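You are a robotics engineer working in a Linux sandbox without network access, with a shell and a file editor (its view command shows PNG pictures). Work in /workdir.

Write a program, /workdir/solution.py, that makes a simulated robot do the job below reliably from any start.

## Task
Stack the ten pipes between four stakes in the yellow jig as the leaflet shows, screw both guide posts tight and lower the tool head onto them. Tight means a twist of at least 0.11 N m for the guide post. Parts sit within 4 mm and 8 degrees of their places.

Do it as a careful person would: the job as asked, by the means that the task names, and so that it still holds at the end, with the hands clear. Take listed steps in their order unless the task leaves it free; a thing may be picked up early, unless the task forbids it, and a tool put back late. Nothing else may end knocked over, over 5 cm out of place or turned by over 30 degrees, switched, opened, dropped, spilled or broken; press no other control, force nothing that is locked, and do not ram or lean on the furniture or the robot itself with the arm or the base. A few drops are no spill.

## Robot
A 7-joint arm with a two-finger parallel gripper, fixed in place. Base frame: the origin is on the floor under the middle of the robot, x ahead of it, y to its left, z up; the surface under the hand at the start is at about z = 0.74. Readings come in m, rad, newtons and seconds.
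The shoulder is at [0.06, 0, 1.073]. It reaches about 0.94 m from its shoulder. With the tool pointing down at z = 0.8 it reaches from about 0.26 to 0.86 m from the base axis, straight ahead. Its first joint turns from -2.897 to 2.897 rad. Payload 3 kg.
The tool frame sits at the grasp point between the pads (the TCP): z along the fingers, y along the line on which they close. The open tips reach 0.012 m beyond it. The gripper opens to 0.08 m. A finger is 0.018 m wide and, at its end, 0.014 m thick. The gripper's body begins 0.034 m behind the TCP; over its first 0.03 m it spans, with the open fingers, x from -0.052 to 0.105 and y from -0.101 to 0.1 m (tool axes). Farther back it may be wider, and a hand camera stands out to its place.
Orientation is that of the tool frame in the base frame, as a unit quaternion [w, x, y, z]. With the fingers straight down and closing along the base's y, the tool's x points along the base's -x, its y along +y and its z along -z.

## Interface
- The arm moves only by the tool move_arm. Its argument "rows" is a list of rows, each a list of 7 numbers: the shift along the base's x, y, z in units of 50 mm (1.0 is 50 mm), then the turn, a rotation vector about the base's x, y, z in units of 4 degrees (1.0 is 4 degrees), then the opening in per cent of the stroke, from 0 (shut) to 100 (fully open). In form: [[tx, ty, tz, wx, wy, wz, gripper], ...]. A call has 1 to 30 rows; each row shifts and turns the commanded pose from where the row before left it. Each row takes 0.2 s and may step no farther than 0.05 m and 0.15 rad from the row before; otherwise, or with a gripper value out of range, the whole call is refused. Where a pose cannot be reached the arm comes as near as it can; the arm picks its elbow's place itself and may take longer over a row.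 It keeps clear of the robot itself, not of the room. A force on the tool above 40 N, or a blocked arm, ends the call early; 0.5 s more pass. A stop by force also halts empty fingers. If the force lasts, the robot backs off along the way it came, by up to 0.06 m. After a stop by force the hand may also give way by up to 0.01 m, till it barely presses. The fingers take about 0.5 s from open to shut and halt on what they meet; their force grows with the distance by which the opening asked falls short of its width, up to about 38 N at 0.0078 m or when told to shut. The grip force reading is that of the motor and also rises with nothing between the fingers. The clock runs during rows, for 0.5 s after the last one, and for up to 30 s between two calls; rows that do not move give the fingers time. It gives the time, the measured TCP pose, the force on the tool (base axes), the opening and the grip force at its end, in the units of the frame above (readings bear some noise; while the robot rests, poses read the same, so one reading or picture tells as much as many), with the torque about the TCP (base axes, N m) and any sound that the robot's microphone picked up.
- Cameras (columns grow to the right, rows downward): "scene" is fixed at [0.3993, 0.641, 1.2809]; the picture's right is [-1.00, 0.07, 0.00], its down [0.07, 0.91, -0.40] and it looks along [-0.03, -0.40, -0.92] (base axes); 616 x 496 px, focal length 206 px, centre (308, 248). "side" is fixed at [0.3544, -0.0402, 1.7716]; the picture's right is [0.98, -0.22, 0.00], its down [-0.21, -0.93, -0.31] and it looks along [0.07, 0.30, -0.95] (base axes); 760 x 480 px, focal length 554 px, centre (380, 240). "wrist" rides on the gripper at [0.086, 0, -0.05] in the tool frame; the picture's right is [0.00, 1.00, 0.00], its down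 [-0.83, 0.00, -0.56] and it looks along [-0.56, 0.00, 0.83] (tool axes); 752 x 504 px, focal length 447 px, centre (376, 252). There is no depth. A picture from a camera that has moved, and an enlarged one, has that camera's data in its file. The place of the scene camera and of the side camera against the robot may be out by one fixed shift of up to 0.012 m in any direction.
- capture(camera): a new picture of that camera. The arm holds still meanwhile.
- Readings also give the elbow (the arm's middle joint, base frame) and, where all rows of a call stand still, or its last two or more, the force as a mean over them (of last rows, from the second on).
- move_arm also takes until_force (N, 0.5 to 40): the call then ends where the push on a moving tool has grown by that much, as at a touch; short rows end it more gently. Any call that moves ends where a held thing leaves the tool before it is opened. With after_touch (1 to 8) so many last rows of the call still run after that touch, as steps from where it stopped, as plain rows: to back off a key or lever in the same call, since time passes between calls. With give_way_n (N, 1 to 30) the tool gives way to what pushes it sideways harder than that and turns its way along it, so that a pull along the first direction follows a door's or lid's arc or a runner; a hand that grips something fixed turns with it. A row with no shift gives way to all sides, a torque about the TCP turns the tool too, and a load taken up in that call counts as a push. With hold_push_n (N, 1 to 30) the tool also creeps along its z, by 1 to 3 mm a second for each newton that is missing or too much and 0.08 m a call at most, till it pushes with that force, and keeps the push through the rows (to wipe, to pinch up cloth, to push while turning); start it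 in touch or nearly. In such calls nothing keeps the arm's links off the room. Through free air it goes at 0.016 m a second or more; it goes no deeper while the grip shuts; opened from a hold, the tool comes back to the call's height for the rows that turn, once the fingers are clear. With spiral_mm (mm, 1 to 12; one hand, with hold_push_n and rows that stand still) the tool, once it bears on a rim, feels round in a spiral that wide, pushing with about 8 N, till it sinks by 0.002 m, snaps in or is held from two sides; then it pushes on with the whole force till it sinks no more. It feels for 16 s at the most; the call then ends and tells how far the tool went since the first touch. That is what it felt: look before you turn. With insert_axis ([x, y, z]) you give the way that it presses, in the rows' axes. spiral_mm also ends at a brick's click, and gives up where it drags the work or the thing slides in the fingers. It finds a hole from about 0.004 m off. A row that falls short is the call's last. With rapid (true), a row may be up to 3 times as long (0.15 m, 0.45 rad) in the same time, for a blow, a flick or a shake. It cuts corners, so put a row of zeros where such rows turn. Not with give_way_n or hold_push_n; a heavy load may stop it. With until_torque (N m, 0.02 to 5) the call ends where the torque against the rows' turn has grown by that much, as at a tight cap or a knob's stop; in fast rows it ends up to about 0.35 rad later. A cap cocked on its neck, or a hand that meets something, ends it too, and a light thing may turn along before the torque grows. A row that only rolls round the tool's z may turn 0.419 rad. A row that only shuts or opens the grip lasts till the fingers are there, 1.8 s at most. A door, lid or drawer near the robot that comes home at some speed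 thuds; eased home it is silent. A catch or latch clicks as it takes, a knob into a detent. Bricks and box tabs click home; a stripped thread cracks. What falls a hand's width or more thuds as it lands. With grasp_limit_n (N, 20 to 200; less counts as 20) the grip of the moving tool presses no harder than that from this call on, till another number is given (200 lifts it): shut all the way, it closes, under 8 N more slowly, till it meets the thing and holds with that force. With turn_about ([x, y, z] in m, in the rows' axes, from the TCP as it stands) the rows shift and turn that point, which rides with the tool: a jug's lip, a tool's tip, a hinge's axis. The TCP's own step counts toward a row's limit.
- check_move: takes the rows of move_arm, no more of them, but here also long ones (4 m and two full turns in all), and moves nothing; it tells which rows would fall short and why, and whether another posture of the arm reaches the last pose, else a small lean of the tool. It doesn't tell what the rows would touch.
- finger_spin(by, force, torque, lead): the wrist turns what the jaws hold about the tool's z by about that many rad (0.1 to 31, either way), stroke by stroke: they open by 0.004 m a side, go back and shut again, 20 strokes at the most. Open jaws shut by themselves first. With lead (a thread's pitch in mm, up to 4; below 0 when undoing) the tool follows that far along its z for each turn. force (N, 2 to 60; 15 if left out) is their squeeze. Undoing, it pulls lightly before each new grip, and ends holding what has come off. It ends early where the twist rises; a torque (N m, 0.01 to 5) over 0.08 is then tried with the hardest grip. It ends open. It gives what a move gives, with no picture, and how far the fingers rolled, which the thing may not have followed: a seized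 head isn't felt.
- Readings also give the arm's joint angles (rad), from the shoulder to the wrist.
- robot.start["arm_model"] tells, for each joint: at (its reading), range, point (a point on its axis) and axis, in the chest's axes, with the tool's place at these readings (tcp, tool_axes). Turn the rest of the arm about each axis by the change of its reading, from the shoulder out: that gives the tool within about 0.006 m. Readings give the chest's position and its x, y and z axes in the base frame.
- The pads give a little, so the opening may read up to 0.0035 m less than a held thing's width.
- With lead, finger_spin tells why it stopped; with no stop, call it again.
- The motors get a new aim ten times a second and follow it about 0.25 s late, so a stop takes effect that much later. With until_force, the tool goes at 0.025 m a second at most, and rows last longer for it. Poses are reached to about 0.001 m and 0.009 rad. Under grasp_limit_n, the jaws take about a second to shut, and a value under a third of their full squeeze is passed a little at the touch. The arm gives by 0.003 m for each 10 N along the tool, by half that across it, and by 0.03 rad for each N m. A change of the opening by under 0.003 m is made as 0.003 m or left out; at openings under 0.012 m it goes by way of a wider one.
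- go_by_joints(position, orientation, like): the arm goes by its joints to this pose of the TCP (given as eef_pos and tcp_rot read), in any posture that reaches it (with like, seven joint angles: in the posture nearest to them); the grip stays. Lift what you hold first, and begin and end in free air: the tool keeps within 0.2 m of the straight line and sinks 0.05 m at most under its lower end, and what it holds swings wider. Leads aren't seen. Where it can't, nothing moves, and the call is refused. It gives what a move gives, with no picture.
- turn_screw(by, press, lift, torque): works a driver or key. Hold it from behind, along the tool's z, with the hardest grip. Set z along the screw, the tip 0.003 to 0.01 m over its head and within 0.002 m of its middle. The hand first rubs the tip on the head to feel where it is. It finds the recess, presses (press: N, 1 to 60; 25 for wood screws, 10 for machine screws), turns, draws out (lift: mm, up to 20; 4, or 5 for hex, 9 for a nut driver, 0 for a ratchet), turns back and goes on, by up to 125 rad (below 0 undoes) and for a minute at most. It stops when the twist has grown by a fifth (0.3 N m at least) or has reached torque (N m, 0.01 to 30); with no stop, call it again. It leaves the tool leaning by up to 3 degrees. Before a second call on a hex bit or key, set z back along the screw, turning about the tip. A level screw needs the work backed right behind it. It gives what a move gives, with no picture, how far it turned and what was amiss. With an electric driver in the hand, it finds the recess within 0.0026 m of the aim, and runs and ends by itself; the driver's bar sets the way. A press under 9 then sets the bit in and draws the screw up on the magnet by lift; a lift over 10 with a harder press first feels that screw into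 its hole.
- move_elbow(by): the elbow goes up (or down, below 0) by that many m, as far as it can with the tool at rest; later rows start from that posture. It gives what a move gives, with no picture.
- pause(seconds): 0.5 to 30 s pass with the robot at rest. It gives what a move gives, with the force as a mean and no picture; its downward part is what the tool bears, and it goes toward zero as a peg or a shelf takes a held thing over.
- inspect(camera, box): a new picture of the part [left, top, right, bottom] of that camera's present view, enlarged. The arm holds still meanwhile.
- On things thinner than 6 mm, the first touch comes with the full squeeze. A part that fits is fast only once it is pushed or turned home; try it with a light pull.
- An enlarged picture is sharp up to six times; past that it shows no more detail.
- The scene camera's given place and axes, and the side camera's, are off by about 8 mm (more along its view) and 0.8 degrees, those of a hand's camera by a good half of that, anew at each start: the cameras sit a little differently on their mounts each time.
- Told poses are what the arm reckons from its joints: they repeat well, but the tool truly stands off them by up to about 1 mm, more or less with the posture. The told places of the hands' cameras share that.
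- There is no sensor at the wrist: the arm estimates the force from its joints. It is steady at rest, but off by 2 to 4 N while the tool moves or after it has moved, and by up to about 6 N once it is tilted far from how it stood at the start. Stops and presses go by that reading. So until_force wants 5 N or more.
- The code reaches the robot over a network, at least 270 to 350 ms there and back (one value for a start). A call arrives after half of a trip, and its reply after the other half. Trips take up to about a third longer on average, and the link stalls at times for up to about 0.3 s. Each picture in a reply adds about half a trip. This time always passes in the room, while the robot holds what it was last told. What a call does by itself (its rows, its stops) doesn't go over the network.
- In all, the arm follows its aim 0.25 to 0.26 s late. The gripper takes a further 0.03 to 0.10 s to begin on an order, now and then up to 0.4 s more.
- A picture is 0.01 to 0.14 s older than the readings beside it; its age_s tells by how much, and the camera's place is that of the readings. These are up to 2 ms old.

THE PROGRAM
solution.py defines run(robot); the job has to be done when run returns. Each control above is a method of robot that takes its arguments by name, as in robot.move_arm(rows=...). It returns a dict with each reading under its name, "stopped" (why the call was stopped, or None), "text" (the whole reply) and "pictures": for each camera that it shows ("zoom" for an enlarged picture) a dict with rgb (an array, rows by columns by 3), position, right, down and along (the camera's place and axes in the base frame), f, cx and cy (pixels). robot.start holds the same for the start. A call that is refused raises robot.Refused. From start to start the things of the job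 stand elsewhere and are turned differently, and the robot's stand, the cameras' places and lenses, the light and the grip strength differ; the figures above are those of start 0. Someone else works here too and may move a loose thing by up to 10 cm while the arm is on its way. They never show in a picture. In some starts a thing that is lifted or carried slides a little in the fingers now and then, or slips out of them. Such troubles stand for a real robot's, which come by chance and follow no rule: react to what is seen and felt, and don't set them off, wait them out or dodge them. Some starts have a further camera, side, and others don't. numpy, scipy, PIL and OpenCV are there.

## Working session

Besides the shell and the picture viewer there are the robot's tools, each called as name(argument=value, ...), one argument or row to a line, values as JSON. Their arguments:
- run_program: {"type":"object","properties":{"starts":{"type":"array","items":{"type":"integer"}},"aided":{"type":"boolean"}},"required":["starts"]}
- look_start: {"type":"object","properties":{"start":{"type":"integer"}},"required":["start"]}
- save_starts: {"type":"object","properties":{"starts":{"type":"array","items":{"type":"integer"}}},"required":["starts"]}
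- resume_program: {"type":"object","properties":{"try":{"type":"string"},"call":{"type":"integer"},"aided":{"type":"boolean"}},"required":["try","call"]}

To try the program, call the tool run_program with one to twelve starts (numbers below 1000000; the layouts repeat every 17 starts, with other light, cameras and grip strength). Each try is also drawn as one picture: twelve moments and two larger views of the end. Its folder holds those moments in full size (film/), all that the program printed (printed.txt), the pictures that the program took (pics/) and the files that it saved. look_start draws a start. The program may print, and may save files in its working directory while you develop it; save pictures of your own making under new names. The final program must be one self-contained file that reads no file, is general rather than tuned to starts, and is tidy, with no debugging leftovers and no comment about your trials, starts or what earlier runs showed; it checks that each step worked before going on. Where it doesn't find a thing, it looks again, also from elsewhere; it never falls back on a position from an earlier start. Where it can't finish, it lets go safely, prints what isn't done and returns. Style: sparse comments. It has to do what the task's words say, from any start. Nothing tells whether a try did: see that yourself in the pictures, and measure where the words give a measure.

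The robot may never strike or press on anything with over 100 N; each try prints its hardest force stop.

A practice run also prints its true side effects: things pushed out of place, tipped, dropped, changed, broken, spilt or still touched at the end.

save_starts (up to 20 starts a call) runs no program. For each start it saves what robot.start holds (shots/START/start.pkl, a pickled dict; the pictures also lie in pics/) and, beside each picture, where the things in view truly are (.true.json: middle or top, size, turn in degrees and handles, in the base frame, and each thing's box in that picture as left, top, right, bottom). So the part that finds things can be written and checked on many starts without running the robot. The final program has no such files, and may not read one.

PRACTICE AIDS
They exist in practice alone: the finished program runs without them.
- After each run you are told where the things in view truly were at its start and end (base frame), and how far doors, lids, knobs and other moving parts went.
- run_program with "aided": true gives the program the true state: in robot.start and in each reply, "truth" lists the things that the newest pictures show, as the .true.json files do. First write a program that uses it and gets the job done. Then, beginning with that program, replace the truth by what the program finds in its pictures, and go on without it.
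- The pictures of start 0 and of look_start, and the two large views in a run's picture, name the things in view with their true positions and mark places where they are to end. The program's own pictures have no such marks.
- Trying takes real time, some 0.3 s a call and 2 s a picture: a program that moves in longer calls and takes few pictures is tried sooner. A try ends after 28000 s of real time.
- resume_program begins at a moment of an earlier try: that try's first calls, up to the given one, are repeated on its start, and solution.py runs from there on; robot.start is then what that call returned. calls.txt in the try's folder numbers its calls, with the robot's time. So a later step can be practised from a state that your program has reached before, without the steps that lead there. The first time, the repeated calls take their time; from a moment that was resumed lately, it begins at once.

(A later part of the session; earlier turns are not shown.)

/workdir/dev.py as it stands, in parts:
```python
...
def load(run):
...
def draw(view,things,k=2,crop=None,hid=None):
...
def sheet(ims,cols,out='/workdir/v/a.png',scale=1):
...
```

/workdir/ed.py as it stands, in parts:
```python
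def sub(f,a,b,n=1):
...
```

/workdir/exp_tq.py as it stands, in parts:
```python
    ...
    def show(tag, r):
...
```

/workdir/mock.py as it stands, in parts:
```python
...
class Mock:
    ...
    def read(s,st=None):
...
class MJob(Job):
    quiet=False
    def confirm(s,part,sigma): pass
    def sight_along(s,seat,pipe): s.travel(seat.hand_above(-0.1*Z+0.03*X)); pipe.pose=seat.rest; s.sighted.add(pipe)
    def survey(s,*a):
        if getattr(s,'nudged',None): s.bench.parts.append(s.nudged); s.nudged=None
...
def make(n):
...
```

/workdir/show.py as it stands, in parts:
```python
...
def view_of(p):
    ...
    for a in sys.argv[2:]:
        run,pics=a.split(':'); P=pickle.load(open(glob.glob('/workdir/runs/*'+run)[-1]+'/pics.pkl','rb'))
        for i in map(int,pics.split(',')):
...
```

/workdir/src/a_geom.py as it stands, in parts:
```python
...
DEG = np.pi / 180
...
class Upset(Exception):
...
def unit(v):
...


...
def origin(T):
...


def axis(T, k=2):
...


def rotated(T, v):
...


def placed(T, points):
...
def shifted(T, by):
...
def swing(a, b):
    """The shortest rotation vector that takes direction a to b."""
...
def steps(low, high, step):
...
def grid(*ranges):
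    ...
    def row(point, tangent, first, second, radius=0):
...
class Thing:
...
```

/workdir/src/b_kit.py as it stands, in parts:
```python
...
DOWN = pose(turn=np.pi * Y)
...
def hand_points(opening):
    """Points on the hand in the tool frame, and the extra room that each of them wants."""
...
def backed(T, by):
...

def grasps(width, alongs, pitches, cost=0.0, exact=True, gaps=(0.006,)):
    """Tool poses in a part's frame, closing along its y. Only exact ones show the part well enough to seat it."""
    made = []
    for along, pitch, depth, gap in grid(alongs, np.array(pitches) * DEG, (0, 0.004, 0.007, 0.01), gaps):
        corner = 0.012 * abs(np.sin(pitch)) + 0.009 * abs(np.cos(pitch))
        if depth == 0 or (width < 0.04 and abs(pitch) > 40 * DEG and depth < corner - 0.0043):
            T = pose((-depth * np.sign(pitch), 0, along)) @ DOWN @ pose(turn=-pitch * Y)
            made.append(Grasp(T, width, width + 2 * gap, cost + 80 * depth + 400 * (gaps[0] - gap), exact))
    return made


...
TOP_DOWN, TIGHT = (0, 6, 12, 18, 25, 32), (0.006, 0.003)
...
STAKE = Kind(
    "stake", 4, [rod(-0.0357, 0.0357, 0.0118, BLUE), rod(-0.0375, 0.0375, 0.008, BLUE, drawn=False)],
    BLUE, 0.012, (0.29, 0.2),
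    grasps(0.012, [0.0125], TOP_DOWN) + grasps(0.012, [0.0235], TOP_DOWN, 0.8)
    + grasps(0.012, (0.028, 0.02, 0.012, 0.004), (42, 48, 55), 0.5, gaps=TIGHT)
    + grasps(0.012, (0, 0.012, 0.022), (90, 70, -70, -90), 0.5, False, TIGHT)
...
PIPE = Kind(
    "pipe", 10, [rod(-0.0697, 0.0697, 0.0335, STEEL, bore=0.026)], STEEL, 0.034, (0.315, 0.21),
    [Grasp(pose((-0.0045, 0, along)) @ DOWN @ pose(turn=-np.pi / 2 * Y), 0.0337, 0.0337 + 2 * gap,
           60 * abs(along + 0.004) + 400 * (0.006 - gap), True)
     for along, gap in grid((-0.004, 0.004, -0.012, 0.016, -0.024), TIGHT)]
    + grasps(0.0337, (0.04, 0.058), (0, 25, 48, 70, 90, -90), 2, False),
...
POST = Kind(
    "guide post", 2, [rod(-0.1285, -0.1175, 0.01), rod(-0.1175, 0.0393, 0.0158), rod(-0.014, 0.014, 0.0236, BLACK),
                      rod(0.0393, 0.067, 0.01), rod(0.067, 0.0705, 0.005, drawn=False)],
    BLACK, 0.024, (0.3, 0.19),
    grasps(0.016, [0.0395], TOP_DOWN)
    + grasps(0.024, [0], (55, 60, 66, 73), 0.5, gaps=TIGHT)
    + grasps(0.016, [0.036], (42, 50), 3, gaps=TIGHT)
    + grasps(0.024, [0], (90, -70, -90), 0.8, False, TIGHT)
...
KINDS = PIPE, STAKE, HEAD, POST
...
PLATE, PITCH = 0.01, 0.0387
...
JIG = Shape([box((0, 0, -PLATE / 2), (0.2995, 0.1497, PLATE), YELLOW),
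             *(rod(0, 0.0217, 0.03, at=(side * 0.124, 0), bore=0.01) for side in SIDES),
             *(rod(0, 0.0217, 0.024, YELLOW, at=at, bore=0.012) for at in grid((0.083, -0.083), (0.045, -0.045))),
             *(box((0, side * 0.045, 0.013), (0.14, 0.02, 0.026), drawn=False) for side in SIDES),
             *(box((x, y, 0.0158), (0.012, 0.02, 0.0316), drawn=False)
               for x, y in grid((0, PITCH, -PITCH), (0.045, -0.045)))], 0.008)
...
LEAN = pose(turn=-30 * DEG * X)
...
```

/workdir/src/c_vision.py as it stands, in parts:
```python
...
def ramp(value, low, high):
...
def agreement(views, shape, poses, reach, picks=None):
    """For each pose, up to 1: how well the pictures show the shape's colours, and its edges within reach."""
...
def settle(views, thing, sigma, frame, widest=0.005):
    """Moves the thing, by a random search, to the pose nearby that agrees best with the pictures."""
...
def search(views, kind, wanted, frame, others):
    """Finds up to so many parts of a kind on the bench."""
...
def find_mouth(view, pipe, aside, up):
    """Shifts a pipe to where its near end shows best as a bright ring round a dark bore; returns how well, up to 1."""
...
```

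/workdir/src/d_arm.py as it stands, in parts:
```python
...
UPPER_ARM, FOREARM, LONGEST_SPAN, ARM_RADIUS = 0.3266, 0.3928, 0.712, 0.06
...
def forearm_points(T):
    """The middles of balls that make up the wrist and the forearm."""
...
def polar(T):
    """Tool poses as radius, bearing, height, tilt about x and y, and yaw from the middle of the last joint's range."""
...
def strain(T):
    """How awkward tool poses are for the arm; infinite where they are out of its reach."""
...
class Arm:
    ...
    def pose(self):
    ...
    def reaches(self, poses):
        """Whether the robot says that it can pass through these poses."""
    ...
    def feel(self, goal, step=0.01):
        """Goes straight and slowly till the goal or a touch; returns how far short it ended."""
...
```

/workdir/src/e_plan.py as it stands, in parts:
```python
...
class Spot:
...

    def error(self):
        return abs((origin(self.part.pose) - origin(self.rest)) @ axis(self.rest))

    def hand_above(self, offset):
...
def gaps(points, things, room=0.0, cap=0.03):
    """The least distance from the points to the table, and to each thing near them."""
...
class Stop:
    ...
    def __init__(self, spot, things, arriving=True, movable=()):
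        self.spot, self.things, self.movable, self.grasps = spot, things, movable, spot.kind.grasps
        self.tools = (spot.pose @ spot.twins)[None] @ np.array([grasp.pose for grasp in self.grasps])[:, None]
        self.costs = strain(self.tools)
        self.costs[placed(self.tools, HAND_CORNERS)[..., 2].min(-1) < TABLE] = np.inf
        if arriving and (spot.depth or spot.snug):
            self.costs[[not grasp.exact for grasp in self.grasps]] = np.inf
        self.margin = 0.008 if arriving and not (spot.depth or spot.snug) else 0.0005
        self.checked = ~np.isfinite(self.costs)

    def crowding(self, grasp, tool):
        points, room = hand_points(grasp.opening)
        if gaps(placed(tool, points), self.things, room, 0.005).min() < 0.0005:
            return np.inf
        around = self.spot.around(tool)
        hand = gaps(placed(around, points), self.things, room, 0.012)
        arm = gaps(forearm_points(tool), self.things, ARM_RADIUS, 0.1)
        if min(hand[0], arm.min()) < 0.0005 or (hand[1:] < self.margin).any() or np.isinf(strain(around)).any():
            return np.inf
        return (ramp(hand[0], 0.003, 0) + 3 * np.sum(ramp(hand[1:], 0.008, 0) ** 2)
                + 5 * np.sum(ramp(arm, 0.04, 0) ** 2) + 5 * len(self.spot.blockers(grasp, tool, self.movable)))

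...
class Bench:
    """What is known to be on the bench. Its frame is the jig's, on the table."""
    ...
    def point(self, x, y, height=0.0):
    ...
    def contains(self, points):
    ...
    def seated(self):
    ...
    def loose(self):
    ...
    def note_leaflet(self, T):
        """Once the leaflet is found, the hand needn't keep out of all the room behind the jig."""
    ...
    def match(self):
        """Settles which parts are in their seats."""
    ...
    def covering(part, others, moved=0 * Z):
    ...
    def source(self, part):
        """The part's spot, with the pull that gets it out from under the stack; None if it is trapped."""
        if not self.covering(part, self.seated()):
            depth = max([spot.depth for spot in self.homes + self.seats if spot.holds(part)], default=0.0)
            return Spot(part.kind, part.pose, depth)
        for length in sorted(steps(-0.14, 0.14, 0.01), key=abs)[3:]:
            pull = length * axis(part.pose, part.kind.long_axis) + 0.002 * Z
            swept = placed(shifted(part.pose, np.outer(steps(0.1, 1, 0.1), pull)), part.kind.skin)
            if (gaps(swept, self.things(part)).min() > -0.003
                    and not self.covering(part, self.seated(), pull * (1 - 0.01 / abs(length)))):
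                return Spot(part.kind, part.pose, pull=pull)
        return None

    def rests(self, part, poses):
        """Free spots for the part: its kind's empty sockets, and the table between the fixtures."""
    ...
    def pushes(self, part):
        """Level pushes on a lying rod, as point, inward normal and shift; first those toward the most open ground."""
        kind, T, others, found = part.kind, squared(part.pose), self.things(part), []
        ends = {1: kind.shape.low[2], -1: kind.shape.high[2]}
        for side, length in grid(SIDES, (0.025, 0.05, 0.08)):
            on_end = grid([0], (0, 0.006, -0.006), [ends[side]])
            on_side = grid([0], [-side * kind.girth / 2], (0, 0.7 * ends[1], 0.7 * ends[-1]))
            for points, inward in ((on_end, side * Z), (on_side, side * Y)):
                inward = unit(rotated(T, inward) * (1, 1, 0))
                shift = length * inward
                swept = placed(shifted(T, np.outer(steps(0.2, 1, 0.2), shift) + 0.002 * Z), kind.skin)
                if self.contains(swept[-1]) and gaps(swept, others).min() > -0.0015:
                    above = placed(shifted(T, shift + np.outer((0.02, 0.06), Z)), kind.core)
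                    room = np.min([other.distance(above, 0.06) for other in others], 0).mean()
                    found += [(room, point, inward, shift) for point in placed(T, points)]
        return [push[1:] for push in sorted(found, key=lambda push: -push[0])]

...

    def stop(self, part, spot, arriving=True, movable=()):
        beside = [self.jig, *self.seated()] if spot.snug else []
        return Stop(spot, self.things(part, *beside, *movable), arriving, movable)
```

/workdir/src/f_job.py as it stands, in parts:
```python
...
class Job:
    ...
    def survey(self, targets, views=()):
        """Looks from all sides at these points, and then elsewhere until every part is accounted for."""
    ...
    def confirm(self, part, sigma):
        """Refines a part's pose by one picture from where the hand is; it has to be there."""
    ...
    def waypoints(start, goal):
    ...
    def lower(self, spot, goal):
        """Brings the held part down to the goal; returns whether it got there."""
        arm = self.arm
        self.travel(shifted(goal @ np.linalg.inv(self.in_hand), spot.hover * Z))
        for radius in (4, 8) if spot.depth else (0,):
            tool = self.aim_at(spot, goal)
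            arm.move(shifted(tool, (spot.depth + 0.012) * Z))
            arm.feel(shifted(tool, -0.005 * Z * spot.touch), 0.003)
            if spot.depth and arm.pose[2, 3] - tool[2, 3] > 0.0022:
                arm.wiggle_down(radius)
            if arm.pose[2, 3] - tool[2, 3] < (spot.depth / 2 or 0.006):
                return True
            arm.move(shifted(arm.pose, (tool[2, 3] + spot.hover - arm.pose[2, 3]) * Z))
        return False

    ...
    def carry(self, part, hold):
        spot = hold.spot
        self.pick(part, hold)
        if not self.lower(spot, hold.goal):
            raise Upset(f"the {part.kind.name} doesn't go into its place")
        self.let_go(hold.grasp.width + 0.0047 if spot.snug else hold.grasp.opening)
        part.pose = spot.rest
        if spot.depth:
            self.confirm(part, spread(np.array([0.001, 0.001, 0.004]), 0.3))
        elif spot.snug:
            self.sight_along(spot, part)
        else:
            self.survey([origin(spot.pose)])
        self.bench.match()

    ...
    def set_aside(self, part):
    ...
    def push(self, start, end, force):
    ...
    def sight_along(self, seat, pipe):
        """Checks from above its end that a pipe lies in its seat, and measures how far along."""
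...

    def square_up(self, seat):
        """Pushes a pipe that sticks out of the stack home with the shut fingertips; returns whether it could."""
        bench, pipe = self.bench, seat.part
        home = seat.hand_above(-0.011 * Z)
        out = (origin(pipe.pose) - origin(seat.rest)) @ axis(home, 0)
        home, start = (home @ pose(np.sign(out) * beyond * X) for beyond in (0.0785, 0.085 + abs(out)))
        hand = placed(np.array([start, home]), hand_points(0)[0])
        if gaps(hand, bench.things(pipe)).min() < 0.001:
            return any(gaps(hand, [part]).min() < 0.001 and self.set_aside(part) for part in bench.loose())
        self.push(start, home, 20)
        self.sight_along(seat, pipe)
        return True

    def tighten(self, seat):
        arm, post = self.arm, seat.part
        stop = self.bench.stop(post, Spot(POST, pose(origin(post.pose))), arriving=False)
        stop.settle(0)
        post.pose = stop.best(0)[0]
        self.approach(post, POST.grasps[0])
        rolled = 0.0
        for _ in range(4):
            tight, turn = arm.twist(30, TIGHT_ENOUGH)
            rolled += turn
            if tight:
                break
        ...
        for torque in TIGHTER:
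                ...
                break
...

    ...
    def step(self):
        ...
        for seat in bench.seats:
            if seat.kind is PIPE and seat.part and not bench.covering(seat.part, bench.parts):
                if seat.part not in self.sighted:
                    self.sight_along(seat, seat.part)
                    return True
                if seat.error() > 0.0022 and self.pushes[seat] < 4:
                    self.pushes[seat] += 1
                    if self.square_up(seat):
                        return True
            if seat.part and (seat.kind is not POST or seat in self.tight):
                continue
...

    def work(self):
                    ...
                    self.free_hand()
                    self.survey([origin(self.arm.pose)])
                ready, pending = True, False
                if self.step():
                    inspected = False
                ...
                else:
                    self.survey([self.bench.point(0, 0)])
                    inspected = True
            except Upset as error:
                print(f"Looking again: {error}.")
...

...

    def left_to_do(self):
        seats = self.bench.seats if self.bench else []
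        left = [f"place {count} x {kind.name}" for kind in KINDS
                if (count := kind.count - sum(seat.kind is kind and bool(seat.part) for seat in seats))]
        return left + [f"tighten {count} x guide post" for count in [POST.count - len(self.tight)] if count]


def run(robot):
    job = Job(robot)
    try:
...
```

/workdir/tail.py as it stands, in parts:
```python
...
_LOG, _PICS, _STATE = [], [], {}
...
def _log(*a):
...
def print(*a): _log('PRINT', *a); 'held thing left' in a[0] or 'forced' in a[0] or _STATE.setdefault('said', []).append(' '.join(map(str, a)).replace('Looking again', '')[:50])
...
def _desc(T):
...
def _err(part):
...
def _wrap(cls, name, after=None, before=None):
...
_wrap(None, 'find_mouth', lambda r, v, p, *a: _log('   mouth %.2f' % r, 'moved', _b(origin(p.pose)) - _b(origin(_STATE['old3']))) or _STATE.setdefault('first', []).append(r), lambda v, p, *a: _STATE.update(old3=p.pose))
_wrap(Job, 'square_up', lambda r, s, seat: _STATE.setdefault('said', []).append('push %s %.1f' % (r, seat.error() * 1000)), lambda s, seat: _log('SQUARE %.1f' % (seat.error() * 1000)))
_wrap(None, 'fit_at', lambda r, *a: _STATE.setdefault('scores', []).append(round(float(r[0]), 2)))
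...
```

```bash
cd /workdir; cat > t_chain.py <<'EOF'
import sys
from mock import *
kind={'stake':STAKE,'post':POST}[sys.argv[1]]
for n in map(int,sys.argv[2:]):
    job=make(n); job.quiet=True; b=job.bench; k=1 if kind is STAKE else 15
    for s in b.seats[:k]:
        p=sorted([p for p in b.parts if p.kind is s.kind and p not in b.seated()],key=lambda p:origin(p.pose)@axis(b.frame,1))[0]; p.pose=s.rest; b.match()
    part=sorted([p for p in b.loose() if p.kind is kind],key=lambda p:origin(p.pose)@axis(b.frame,1))[0]
    part.pose=b.frame@pose((-.137,.065,.018),swing(Z,np.array([-.78,.62,0])))
    Fi=np.linalg.inv(b.frame); goal=b.stop(part,b.seats[k]); R=b.rests(part,kind.lying)
    homes=[b.stop(part,r) for r in R if r.depth]
    ex=[g for g,gr in enumerate(kind.grasps) if gr.exact and abs(gr.pose[2,2])<.8]
    for st in [goal]+homes:
        for g in ex: st.settle(g)
    okg=[g for g in ex if any(np.isfinite(st.costs[g].min()) for st in [goal]+homes)]
    print('layout',n,'rests',len(R),'exact tilted',len(ex),'usable at goal',sum(np.isfinite(goal.costs[g].min()) for g in ex),'or home',len(okg))
    for r in R:
        if r.depth: continue
        st=b.stop(part,r); s2=b.stop(part,r,False)
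        for g in okg: st.settle(g); s2.settle(g)
        a,a2=[sum(np.isfinite(s.costs[g].min()) for g in okg) for s in (st,s2)]
        if a2:
            ne=[g for g,gr in enumerate(kind.grasps) if not gr.exact]
            for g in ne: st.settle(g)
            print('  ',(placed(Fi,origin(r.pose))*1e3).round(),(rotated(Fi,axis(r.pose))).round(),'exact',a,a2,'arrive',sum(np.isfinite(st.costs[g].min()) for g in ne),'of',len(ne))
EOF
timeout 500 python t_chain.py stake 3
```

```text
layout 3 rests 52 exact tilted 96 usable at goal 46 or home 64
   [-500. -155.    6.] [-0. -1.  0.] exact 0 16 arrive 15 of 127
   [-500. -115.    6.] [0. 1. 0.] exact 0 16 arrive 15 of 127
   [-500.  -75.    6.] [-0. -1.  0.] exact 0 16 arrive 15 of 127
   [-500.    5.    6.] [0. 1. 0.] exact 0 10 arrive 0 of 127
   [-500.    5.    6.] [-0. -1.  0.] exact 0 10 arrive 0 of 127
   [-45. 125.   6.] [ 1. -0.  0.] exact 0 8 arrive 17 of 127
   [-45. 125.   6.] [-1.  0.  0.] exact 0 8 arrive 17 of 127
```

```bash
cd /workdir; cat > t_piv.py <<'EOF'
import show
from show import *
import re
K={k.name:k for k in KINDS}; ims=[]
for d in sorted(glob.glob('runs/02[3-9]*/log.txt')+glob.glob('runs/03*/log.txt')):
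    L=open(d).read().split('\n'); P=None; plan=None
    for i,l in enumerate(L):
        if ' PLAN ' in l and 'none' not in l: plan=l
        m=re.search(r'inhand (guide post|stake) pic (\d+)',l)
        if not m or m[1]!=sys.argv[1]: continue
        g=[float(x) for x in re.search(r'g \[(.*)\]',plan)[1].split()]; tilt=int(re.findall(r'tilt (\d+)',plan)[1])
        if tilt<38: continue
        P=P or pickle.load(open(d[:-7]+'pics.pkl','rb')); p=P[int(m[2])]; v=view_of(p); kind=K[m[1]]
        old,new=[f for f in p['fits'] if f[0]==m[1]][-1][1:]; tool=p['tool']
        piv,sl,up=grid(steps(-35,35,1)*DEG,steps(-.003,.003,.001),steps(-.003,.003,.001)).T
        pinch=np.linalg.inv(tool)@old; c=origin(old)+axis(old)*((origin(tool)-origin(old))@axis(old))
        poses=pose(c+np.outer(sl,axis(old))+np.outer(up,np.cross(axis(old),axis(tool,1))),np.outer(piv,axis(tool,1)))@pose(-c)@old
        s=agreement([v],kind.shape,poses,.001,[slice(None)]); k=s.argmax(); prof=s.reshape(71,-1).max(1)
        nxt=' '.join(re.sub(r'.*(feel short \S+|spiral|isn.t where).*',r'\1',x) for x in L[i+1:i+9] if re.search('feel short|spiral|isn.t where',x))
        print(d.split('start')[1][:-8],m[2],'g',g[0],g[2],'tilt',tilt,'pivot %.0f'%(piv[k]/DEG),'%.0f %.0f'%(sl[k]*1e3,up[k]*1e3),'score %.2f at0 %.2f'%(s[k],prof[35]),nxt)
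        if abs(piv[k])>4*DEG or len(ims)<2: ims.append(dev.draw(v,[Thing(kind.shape,poses[k])],k=1,crop=(200,0,552,504)))
dev.sheet(ims[:12],6)
EOF
timeout 550 python t_piv.py "guide post"
```

```text
6008 63 g -10.0 0.0 tilt 60 pivot -9 3 3 score 0.60 at0 0.48 feel short 3.5 feel short 0.4
6010 67 g -7.0 0.0 tilt 60 pivot -5 1 1 score 0.50 at0 0.47 feel short 5.5 feel short 0.8
6011 67 g -10.0 0.0 tilt 55 pivot -10 -1 -3 score 0.42 at0 0.21 feel short 11.2 spiral feel short 11.3
6011 68 g -10.0 0.0 tilt 55 pivot -11 3 3 score 0.63 at0 0.45 feel short 11.3 spiral
6012 58 g -7.0 0.0 tilt 60 pivot -14 0 3 score 0.63 at0 0.55 feel short 4.0 feel short 0.6
412 68 g -10.0 0.0 tilt 66 pivot -24 1 -3 score 0.60 at0 0.35 feel short 1.3 isn't where
```

View /workdir/v/a.png

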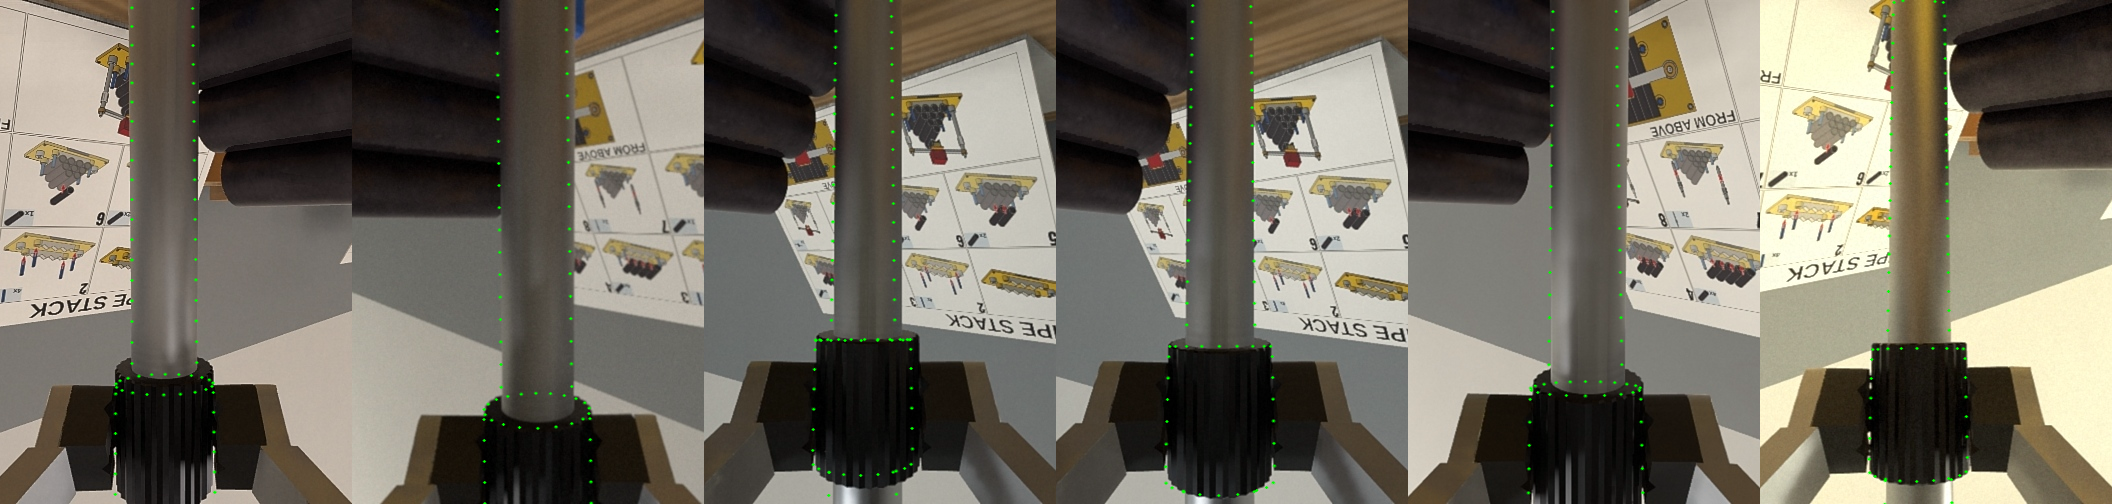

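```bash
cd /workdir; python - <<'EOF'
import re,glob,collections
import numpy as np
R=collections.defaultdict(list)
for d in sorted(glob.glob('runs/02[2-9]*/log.txt')):
    L=open(d).read().split('\n'); plan=None
    for i,l in enumerate(L):
        if ' PLAN ' in l and 'none' not in l: plan=l
        m=re.search(r'inhand (guide post|stake|tool head|pipe) pic',l)
        if not m: continue
        z=float(re.findall(r'\[(.*?)\]',plan)[1].split()[2]); tilt=int(re.findall(r'tilt (\d+)',plan)[1])
        if z<45 and m[1]!='stake' or z<30: continue
        for j in range(i+1,i+5):
            if 'feel short' in L[j]:
                s=float(L[j].split()[-1]); touch='TOUCH' in L[j-1] or 'limit' in L[j-1]
                R[m[1],tilt>38,touch].append(s)
                if not touch and m[1]!='pipe': print(d.split('start')[1][:-8],m[1],'tilt',tilt,s,'|',L[j+1][:70])
                break
for k,v in sorted(R.items()): print(k,len(v),np.percentile(v,[0,5,50,95,100]).round(1))
EOF
grep -h "PLAN guide post" runs/02[67]*/log.txt | grep -v none | grep -v "39.5\]" | sed 's/.*PLAN guide post//' | cut -c1-150 | sed 's/span [0-9.]*//g; s/  */ /g'
```

```text
319 stake tilt 6 3.8 |  168.2    align stake 1 pic 19 0.42 moved [ 0.2  0.1 -0.2] turn 0.0 er
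319 stake tilt 18 3.0 |  200.2    align stake 1 pic 22 0.46 moved [0.7 1.  0.7] turn 0.0 err [
319 guide post tilt 0 4.1 |  750.2    align guide post 1 pic 64 0.37 moved [0.2 0.1 1. ] turn 0.1 
335 tool head tilt 0 2.7 |  941.3    align tool head 1 pic 74 0.44 moved [-0.3 -0.3 -2.2] turn 0.
336 stake tilt 0 3.7 |  121.4    align stake 1 pic 13 0.46 moved [0.1 0.1 0.8] turn 0.0 err [
336 tool head tilt 0 3.0 |  876.8    align tool head 1 pic 65 0.44 moved [ 0.  -0.2 -1.4] turn 0.
339 tool head tilt 20 3.2 |  831.4    align tool head 1 pic 65 0.43 moved [-0.1 -0.  -1.6] turn 0.
341 tool head tilt 10 2.9 |  858.9    align tool head 1 pic 66 0.46 moved [-0.3 -0.1 -1.3] turn 0.
10001 stake tilt 0 3.9 |  167.2    align stake 1 pic 17 0.47 moved [-0.1  0.   0.6] turn 0.0 er
10006 stake tilt 6 3.5 |  325.1    align stake 1 pic 29 0.48 moved [0.6 1.  0.5] turn 0.0 err [
10009 tool head tilt 0 3.5 | 1340.0    align pipe 2 pic 102 0.53 moved [-0.1 -0.9 -0.2] turn 0.3 
6006 stake tilt 12 3.8 |  206.7    align stake 1 pic 22 0.44 moved [-0.7 -0.9 -0.1] turn 0.1 er
6009 stake tilt 0 3.9 |  122.1    align stake 1 pic 13 0.42 moved [-0.5 -0.3  1.2] turn 0.0 er
6010 stake tilt 6 3.6 |  214.5    align stake 1 pic 22 0.49 moved [-1.4 -0.5  0. ] turn 0.0 er
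6011 stake tilt 12 3.8 |  211.0    align stake 1 pic 22 0.43 moved [-0.6 -1.3 -0. ] turn 0.1 er
6013 stake tilt 6 4.3 |  217.6    align stake 1 pic 24 0.43 moved [-0.1 -0.1  0.7] turn 0.0 er
405 stake tilt 0 3.8 |  106.0    align stake 1 pic 13 0.49 moved [-1.  -0.5  0.4] turn 0.0 er
408 stake tilt 0 2.6 |  126.0    align stake 1 pic 13 0.49 moved [-1.3 -0.7  1.5] turn 0.0 er
408 stake tilt 0 2.8 |  156.9    align stake 1 pic 16 0.45 moved [-1.9 -1.8  0.3] turn 0.1 er
408 stake tilt 0 2.8 |  189.2    align stake 1 pic 19 0.47 moved [-0.4 -0.2  0.9] turn 0.0 er
412 guide post tilt 66 1.3 |  824.1    align guide post 1 pic 69 0.06 moved [-0.1 -0.  -0.4] turn 0
('guide post', False, False) 1 [4.1 4.1 4.1 4.1 4.1]
('guide post', False, True) 70 [ 3.7  4.1  4.7  5.5 12.8]
('guide post', True, False) 1 [1.3 1.3 1.3 1.3 1.3]
('guide post', True, True) 6 [ 3.5  3.6  5.6 11.3 11.3]
('pipe', False, False) 51 [0.3 0.3 0.6 4.2 4.8]
('pipe', False, True) 372 [ 3.1  3.7  4.8  6.5 11.5]
('stake', False, False) 14 [2.6 2.7 3.8 4.  4.3]
('stake', False, True) 163 [ 3.3  3.4  4.4 24.6 29.1]
('stake', True, True) 16 [3.9 4.1 5.2 6.7 7.6]
('tool head', False, False) 5 [2.7 2.7 3.  3.4 3.5]
('tool head', False, True) 34 [ 2.9  3.   3.6 27.3 28.2]
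('tool head', True, True) 1 [4.6 4.6 4.6 4.6 4.6]
 1 0 t 0.4 [279. -34. 26.] tilt 27 yaw -66 -> [131. -7. 155.] tilt 60 yaw 59 g [-10. 0. 0.]
 1 0 t 0.9 [105. -15. 67.] tilt 14 yaw 128 -> [-129. -4. 155.] tilt 60 yaw -58 g [-7. 0. 0.]
 1 16 t 3.1 [259. -25. 24.] tilt 3 yaw 112 -> [-499. -85. 19.] tilt 7 yaw 130 g [ -7. 0. -30.]
 1 0 t 0.2 [-503. -115. 20.] tilt 35 yaw 127 -> [-130. -8. 155.] tilt 55 yaw -59 g [-10. 0. 0.]
 1 0 t 0.6 [-271. -17. 24.] tilt 36 yaw 80 -> [-129. -5. 155.] tilt 60 yaw -60 g [-7. 0. 0.]
```

```bash
cd /workdir; for d in runs/02[67]*; do echo -n "${d##*start}: "; sed -n '/DROP/,$p' $d/log.txt | grep "PLAN guide post\|PUSH" | grep -v none | head -3 | sed 's/.*PLAN guide post//; s/span [0-9.]*//g; s/yaw [-0-9]*//g; s/ t [0-9.]*//; s/  */ /g' | tr '\n' '|' | cut -c1-250; echo; done; ls runs | tail -40 | tr '\n' ' '
```

```text
6001:  1 0 [400. 46. 181.] tilt 0 -> [124. 0. 194.] tilt 0 g [ 0. 0. 39.5]|

6002:  1 0 [392. 5. 178.] tilt 15 -> [124. -0. 194.] tilt 0 g [ 0. 0. 39.5]|

6003:  1 0 [400. -45. 181.] tilt 0 -> [-124. -0. 194.] tilt 0 g [ 0. 0. 39.5]| 1 0 [400. 45. 181.] tilt 0 -> [124. -0. 194.] tilt 0 g [ 0. 0. 39.5]|

6004:  1 0 [337. 45. 167.] tilt 6 -> [124. -0. 195.] tilt 6 g [ 0. 0. 39.5]|

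6005: 
6006:  1 0 [328. 45. 167.] tilt 0 -> [124. 0. 194.] tilt 0 g [ 0. 0. 39.5]|

6007:  1 0 [186. 24. 167.] tilt 0 -> [124. -0. 194.] tilt 0 g [ 0. 0. 39.5]|

6008:  1 0 [279. -34. 26.] tilt 27 -> [131. -7. 155.] tilt 60 g [-10. 0. 0.]|

6009:  1 0 [401. -41. 181.] tilt 0 -> [-124. 0. 194.] tilt 0 g [ 0. 0. 39.5]| 1 0 [400. 49. 181.] tilt 0 -> [124. 0. 194.] tilt 0 g [ 0. 0. 39.5]|

6010:  1 0 [105. -15. 67.] tilt 14 -> [-129. -4. 155.] tilt 60 g [-7. 0. 0.]| 1 0 [401. 47. 181.] tilt 12 -> [124. -0. 194.] tilt 12 g [ 0. 0. 39.5]| 1 0 [400. 49. 181.] tilt 12 -> [124. -0. 194.] tilt 12 g [ 0. 0. 39.5]|

6011:  1 0 [361. -21. 167.] tilt 0 -> [-124. 0. 194.] tilt 0 g [ 0. 0. 39.5]| 1 16 [259. -25. 24.] tilt 3 -> [-499. -85. 19.] tilt 7 g [ -7. 0. -30.]| 1 0 [-503. -115. 20.] tilt 35 -> [-130. -8. 155.] tilt 55 g [-10. 0. 0.]|

6012:  1 0 [-271. -17. 24.] tilt 36 -> [-129. -5. 155.] tilt 60 g [-7. 0. 0.]| 1 0 [400. 47. 181.] tilt 0 -> [124. -0. 194.] tilt 0 g [ 0. 0. 39.5]|

6013:  1 0 [400. -44. 181.] tilt 6 -> [-124. 0. 194.] tilt 6 g [ 0. 0. 39.5]| 1 0 [400. 45. 181.] tilt 25 -> [124. 0. 194.] tilt 25 g [ 0. 0. 39.5]|

023_start338 023_start339 023_start340 023_start341 024_start10001 024_start10002 025_start10003 025_start10004 025_start10005 025_start10006 025_start10007 025_start10008 025_start10009 025_start10010 026_start6001 027_start6002 027_start6003 027_start6004 027_start6005 027_start6006 027_start6007 027_start6008 027_start6009 027_start6010 027_start6011 027_start6012 027_start6013 028_start401 029_start402 029_start403 029_start404 029_start405 029_start406 029_start407 029_start408 029_start409 029_start410 029_start411 029_start412 029_start413 
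```

```bash
cd /workdir; cat > t_ends.py <<'EOF'
import show
from show import *
import re
exec(dev.source('e'),show.__dict__)
E=[]; ims=[]
for d in sorted(glob.glob(sys.argv[1])):
    log=open(d+'/log.txt').read()
    if 'Done' not in log: continue
    P=pickle.load(open(d+'/pics.pkl','rb')); o=eval(re.search(r'FRAME (.*)',log)[1])
    b=show.Bench(Thing(JIG,pose(np.array(o)+PLATE*Z,-45*DEG*Z)))
    for p in [P[int(k)] for k in sys.argv[2].split(',')]:
        v=view_of(p); tr=np.array([t['centre'] for t in p['truth'] if 'pipe' in t['name']]); row=[]; sc=[]; th=[]
        for s in b.seats[4:14]:
            t=Thing(PIPE.shape,s.rest); sc.append(find_mouth(v,t,.001,0)); th.append(t)
            k=np.linalg.norm(np.cross(tr-origin(s.rest),dev.V),axis=1); row.append((origin(t.pose)-tr[k.argmin()])@dev.V*1e3 if k.min()<.01 else np.nan)
        E.append(row); print(d.split('start')[1],' '.join('%5.1f'%x for x in row),'| min score %.2f'%min(sc))
        if '402' in d: ims.append(dev.draw(v,[],k=3,crop=(250,150,500,380)))
E=np.array(E); print('mean',np.nanmean(E,0).round(1),'sd',np.nanstd(E,0).round(1),'sd about median',np.nanstd(E-np.nanmedian(E,1)[:,None],0).round(1))
EOF
python t_ends.py 'runs/029*' -2; python t_ends.py 'runs/029*402' 70,75
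```

```text
402  -1.3  13.3  -0.2  -1.0  -0.6  10.2  -0.5  -0.9  -1.0  -0.7 | min score 0.84
403   0.9   1.5  17.6   0.9   0.6   0.8   1.5   1.3   0.8   0.7 | min score 0.87
404  -0.0  15.2  -0.2  -0.3  -0.5  14.0  -0.6   0.1   0.1   0.5 | min score 0.86
405  -0.3   0.6  16.6   0.7   0.3   0.8   0.6   0.1   1.0  -0.1 | min score 0.83
406  -1.0  -0.2  -1.6  -1.5  -0.1  -0.5  -1.1  -0.4  -0.7  -1.1 | min score 0.97
407  -0.1   0.7  10.9  -0.1   0.3   2.1   1.2   0.3   0.6   0.0 | min score 0.88
408  -0.5   0.6  10.9   1.1   0.0   0.9   1.5   0.5   0.8   1.2 | min score 0.92
409  -0.8  -0.8  12.3  -0.6  -1.0  -0.1  -0.1  -0.8  -0.2  -0.2 | min score 0.91
410   0.1  17.9   1.0   0.3   0.6  15.4   0.3   0.5   0.2   0.6 | min score 0.85
413   0.1   0.4  14.3   0.3   0.6  13.8   0.1   0.6   0.5   0.5 | min score 0.88
mean [-0.3  4.9  8.2 -0.   0.   5.7  0.3  0.1  0.2  0.2] sd [0.6 7.  7.2 0.8 0.5 6.4 0.9 0.6 0.6 0.7] sd about median [0.4 7.1 6.8 0.3 0.4 6.4 0.4 0.3 0.2 0.4]
402  -0.7   9.1   5.9  -0.3  -0.2  -0.4  -0.3  -0.7   0.4  -0.5 | min score 0.03
402  -1.0  -0.4   0.2  -0.6  -0.5  -0.5  -0.5  -0.9  -1.0  -0.8 | min score 0.31
mean [-0.9  4.3  3.  -0.5 -0.4 -0.5 -0.4 -0.8 -0.3 -0.7] sd [0.2 4.7 2.8 0.1 0.1 0.1 0.1 0.1 0.7 0.2] sd about median [0.1 4.6 2.7 0.  0.  0.  0.  0.  0.6 0.1]
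```

```bash
cd /workdir && cp -r src /tmp/src_029 && cat > /tmp/e6.py <<'EOF'
from ed import sub
# post grips near the centre of mass; heavy parts pivot in a shallow grip
sub('b','''def grasps(width, alongs, pitches, cost=0.0, exact=True, gaps=(0.006,)):
    """Tool poses in a part's frame, closing along its y. Only exact ones show the part well enough to seat it."""
    made = []
    for along, pitch, depth, gap in grid(alongs, np.array(pitches) * DEG, (0, 0.004, 0.007, 0.01), gaps):''',
'''def grasps(width, alongs, pitches, cost=0.0, exact=True, gaps=(0.006,), depths=(0, 0.004, 0.007, 0.01)):
    """Tool poses in a part's frame, closing along its y. Only exact ones show the part well enough to seat it."""
    made = []
    for along, pitch, depth, gap in grid(alongs, np.array(pitches) * DEG, depths, gaps):''')
sub('b','''    + grasps(0.024, [0], (55, 60, 66, 73), 0.5, gaps=TIGHT)
''','''    + grasps(0.016, (-0.036, -0.045), (55, 60, 66, 73), 0.3, gaps=TIGHT, depths=(0, 0.005, 0.0075))
    + grasps(0.024, [0], (55, 60, 66, 73), 1.5, gaps=TIGHT, depths=(0, 0.004, 0.007))
''')
sub('e','''        self.margin = 0.008 if arriving and not (spot.depth or spot.snug) else 0.0005
''','''        # A part that is laid on the bare table may roll a little, so the hand wants more room there.
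        self.margin, self.unease = (0.012, 8) if arriving and not (spot.depth or spot.snug) else (0.008, 3)
''')
sub('e','''        if min(hand[0], arm.min()) < 0.0005 or (hand[1:] < self.margin).any() or np.isinf(strain(around)).any():
''','''        if min(hand.min(), arm.min()) < 0.0005 or np.isinf(strain(around)).any():
''')
sub('e','3 * np.sum(ramp(hand[1:], 0.008, 0) ** 2)','self.unease * np.sum(ramp(hand[1:], self.margin, 0) ** 2)')
sub('e','''        for length in sorted(steps(-0.14, 0.14, 0.01), key=abs)[3:]:
            pull = length * axis(part.pose, part.kind.long_axis) + 0.002 * Z
''','''        for length in sorted(steps(-0.14, 0.14, 0.01), key=abs)[3:]:
            pull = length * axis(part.pose, part.kind.long_axis)
            pull[2] = max(pull[2], 0) + 0.002
''')
sub('e','''                if self.contains(swept[-1]) and gaps(swept, others).min() > -0.0015:
''','''                # Pushed sideways over an edge, a rod would roll away.
                borne = gaps(origin(T) + shift - (kind.girth / 2 + 0.004) * Z, others).min() < 0
                if (borne or points is on_end) and self.contains(swept[-1]) and gaps(swept, others).min() > -0.0015:
''')
sub('e','''        beside = [self.jig, *self.seated()] if spot.snug else []
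''','''        beside = [self.jig, *(other for other in self.seated() if other.kind in (PIPE, STAKE))] if spot.snug else []
''')
sub('e','''    def error(self):
        return abs((origin(self.part.pose) - origin(self.rest)) @ axis(self.rest))
''','''    def overhang(self):
        """How far the part lies from its rest along its axis, as a vector."""
        return (origin(self.part.pose) - origin(self.rest)) @ axis(self.rest) * axis(self.rest)

    def error(self):
        return np.linalg.norm(self.overhang())
''')
sub('e','''    def stop(self, part, spot''','''    def end_pushes(self, seat):
        """The tool's first and last poses for pushing a pipe home, easiest first; the hand leans off the stack."""
        out, (hand, room) = seat.overhang(), hand_points(0)
        rim = pose(origin(seat.rest) + PIPE.shape.high[2] * unit(out) + 0.007 * Z, np.arctan2(out[1], out[0]) * Z)
        lean, spin = grid((0, 22, 32, 42, 52), (0, 180)).T
        homes = rim @ pose(turn=np.outer(lean, DEG * Y)) @ pose((0.009, 0, 0.012), np.outer(spin, DEG * Z)) @ DOWN
        others = self.fixtures + [other.body for other in self.seats if other.part and other is not seat]
        costs = strain(homes)
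        for home in homes[np.argsort(costs)[:np.isfinite(costs).sum()]]:
            start = shifted(home, out + 0.0065 * unit(out))
            passed = placed(np.r_[[home], backed(start, steps(0, 0.06, 0.02))], hand)
            if (gaps(passed, others, room).min() > 0.0005
                    and gaps(forearm_points(start), others, ARM_RADIUS, 0.1).min() > 0.005):
                yield start, home

    def stop(self, part, spot''')
s=open('/workdir/src/f_job.py').read()
a=s.index('    def square_up'); b=s.index('    def tighten')
s=s[:a]+'''    def sight_stack(self):
        """Measures from in front how far along their seats the pipes lie, taking most of them to be unmoved."""
        seats = [seat for seat in self.bench.seats if seat.kind is PIPE and seat.part]
        for view in self.view_of(self.bench.point(0, -0.07, 0.09), 0, 42, 0.33) if len(seats) > 2 else ():
            seen = {seat.part: Thing(PIPE.shape, seat.rest) for seat in seats}
            moves = {pipe: origin(end.pose) - origin(pipe.pose) for pipe, end in seen.items()
                     if find_mouth(view, end, 0.001, 0) > 0.25}
            for pipe in moves if len(moves) > 2 else ():
                pipe.pose = shifted(seen[pipe].pose, -np.median(list(moves.values()), 0))

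    def square_up(self, seat, covered):
        """Pushes a pipe that sticks out of the stack home with the shut fingertips; returns whether it could."""
        for start, home in self.bench.end_pushes(seat):
            hand = placed(np.array([backed(start, 0.04), start, home]), hand_points(0)[0])
            blockers = [part for part in self.bench.loose() if gaps(hand, [part]).min() < 0.003]
            if blockers:
                return any(self.set_aside(part) for part in blockers)
            if self.arm.reaches([*self.waypoints(self.arm.aim, backed(start, 0.06)), start, home]):
                self.push(start, home, 20)
                self.sighted.discard(seat.part)
                if covered:
                    self.sight_stack()
                return True
        return False

'''+s[b:]
open('/workdir/src/f_job.py','w').write(s)
sub('f','''            if seat.kind is PIPE and seat.part and not bench.covering(seat.part, bench.parts):
                if seat.part not in self.sighted:
                    self.sight_along(seat, seat.part)
                    return True
                if seat.error() > 0.0022 and self.pushes[seat] < 4:
                    self.pushes[seat] += 1
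                    if self.square_up(seat):
                        return True
''','''            if seat.kind is PIPE and seat.part:
                covered = bench.covering(seat.part, bench.parts)
                if not covered and seat.part not in self.sighted:
                    self.sight_along(seat, seat.part)
                    return True
                if seat.error() > (0.0032 if covered else 0.0022) and self.pushes[seat] < 4:
                    self.pushes[seat] += 1
                    if self.square_up(seat, covered):
                        return True
''')
sub('f','''                    self.survey([origin(self.arm.pose)])
''','''                    self.survey([origin(self.arm.pose)])
                    self.sight_stack()
''')
sub('f','''                    self.survey([self.bench.point(0, 0)])
''','''                    self.survey([self.bench.point(0, 0)])
                    self.sight_stack()
''')
sub('f','''            arm.feel(shifted(tool, -0.005 * Z * spot.touch), 0.003)
''','''            arm.feel(shifted(tool, -(0.008 if spot.depth else 0.005 * spot.touch) * Z), 0.003)
''')
sub('f','''            if arm.pose[2, 3] - tool[2, 3] < (spot.depth / 2 or 0.006):
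''','''            high = arm.pose[2, 3] - tool[2, 3]
            if (-0.0055 < high < spot.depth / 2) if spot.depth else high < 0.006:
''')
sub('f','''        if not self.lower(spot, hold.goal):
            raise''','''        if not self.lower(spot, hold.goal):
            self.misses.append(hold.start @ hold.grasp.pose)
            raise''')
s=open('/workdir/src/f_job.py').read()
a=s.index('    def left_to_do'); b=s.index('def run(robot)')
s=s[:a]+'''    def left_to_do(self):
        filled = [seat for seat in self.bench.seats if seat.part] if self.bench else []
        left = {f"place {kind.name}": kind.count - sum(seat.kind is kind for seat in filled) for kind in KINDS}
        left["push pipe home"] = sum(seat.kind is PIPE and seat.error() > 0.004 for seat in filled)
        left["tighten guide post"] = POST.count - len(self.tight)
        return [f"{task} ({count})" for task, count in left.items() if count]


'''+s[b:]
open('/workdir/src/f_job.py','w').write(s)

sub('/workdir/tail.py',"lambda r, s, seat: _STATE.setdefault('said', []).append('push %s %.1f' % (r, seat.error() * 1000)), lambda s, seat:","lambda r, s, seat, c: _STATE.setdefault('said', []).append('push %s %s %.1f' % (r, bool(c), seat.error() * 1000)), lambda s, seat, c:")
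open('/workdir/tail.py','a').write('''_wrap(Job, 'sight_stack', lambda r, s: _log('STACK', np.array([q.overhang() @ _V for q in s.bench.seats if q.kind is PIPE and q.part]) * 1000, 'err', [_err(q.part).strip('er []').split()[1:2] for q in s.bench.seats if q.kind is PIPE and q.part], _desc(s.arm.aim)))
''')
sub('/workdir/mock.py','    def confirm(s,part,sigma): pass\n','    def confirm(s,part,sigma): pass\n    def sight_stack(s): pass\n')
EOF
PYTHONPATH=/workdir python /tmp/e6.py && awk 'length>120 {print FILENAME": "FNR": "length}' src/*.py; cat > t_push.py <<'EOF'
from mock import *
for n in range(17):
    job=make(n); b=job.bench
    for s in b.seats:
        p=[p for p in b.parts if p.kind is s.kind and p not in b.seated()][0]; p.pose=s.rest; b.match()
    b.note_leaflet(b.frame@pose((0,.21,0))@LEAN); out=''
    for side in (-1,1):
        for s in b.seats[4:14]:
            s.part.pose=shifted(s.rest,side*.008*V); r=next(b.end_pushes(s),None); s.part.pose=s.rest
            out+='%3s'%('-' if r is None else '%.0f'%(np.hypot(*polar(r[1])[3:5])/DEG))
        out+=' |'
    print(n,'%.2f'%np.linalg.norm(origin(b.frame)[:2]),out)
EOF
timeout 500 python t_push.py; timeout 200 python t_case2.py 3 stake 1 -137 65 18 -.78 .62 0 | grep -v "^ok\|^    " | cut -c1-170
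```

```text
0 0.58  32 42 42 32 22 32 22 22 22  0 |  -  -  -  -  -  -  -  -  -  0 |
1 0.67  32 42 42 32 22 32 22 22 22  0 |  -  -  -  -  -  -  -  -  -  0 |
2 0.57  32 42 42 32 22 32 22 22 22  0 |  -  -  -  -  -  -  -  -  -  0 |
3 0.67  32 42 42 32 22 32 22 22 22  0 |  -  -  -  -  -  -  -  -  -  0 |
4 0.62  32 42 42 32 22 32 22 22 22  0 |  -  -  -  -  -  -  -  -  -  0 |
5 0.67  32 42 42 32 22 32 22 22 22  0 |  -  -  -  -  -  -  -  -  -  0 |
6 0.62  32 42 42 32 22 32 22 22 22  0 |  -  -  -  -  -  -  -  -  -  0 |
7 0.67  32 42 42 32 22 32 22 22 22  0 |  -  -  -  -  -  -  -  -  -  0 |
8 0.62  32 42 42 32 22 32 22 22 22  0 |  -  -  -  -  -  -  -  -  -  0 |
9 0.67  32 42 42 32 22 32 22 22 22  0 |  -  -  -  -  -  -  -  -  -  0 |
10 0.62  32 42 42 32 22 32 22 22 22  0 |  -  -  -  -  -  -  -  -  -  0 |
11 0.66  32 42 42 32 22 32 22 22 22  0 |  -  -  -  -  -  -  -  -  -  0 |
12 0.72  32 42 42 32 22 32 22 22 22  0 |  -  -  -  -  -  -  -  -  -  0 |
13 0.66  32 42 42 32 22 32 22 22 22  0 |  -  -  -  -  -  -  -  -  -  0 |
14 0.67  32 42 42 32 22 32 22 22 22  0 |  -  -  -  -  -  -  -  -  -  0 |
15 0.62  32 42 42 32 22 32 22 22 22  0 |  -  -  -  -  -  -  -  -  -  0 |
16 0.62  32 42 42 32 22 32 22 22 22  0 |  -  -  -  -  -  -  -  -  -  0 |
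source [0. 0. 0.]
stake [-137.   65.   18.] tilt  7 yaw   45 span 0.645 -> [-500. -155.    6.] tilt  0 yaw  -41 span 0.577 g [-7.  0. 22.] rows 91 zmax 1.10 t13.9
stake [-500. -155.    6.] tilt 42 yaw  135 span 0.493 -> [-83.  45.  49.] tilt 48 yaw  -47 span 0.517 g [-10.   0.  28.] rows 146 zmax 0.95 t1.0
True 10.697513341903687
```

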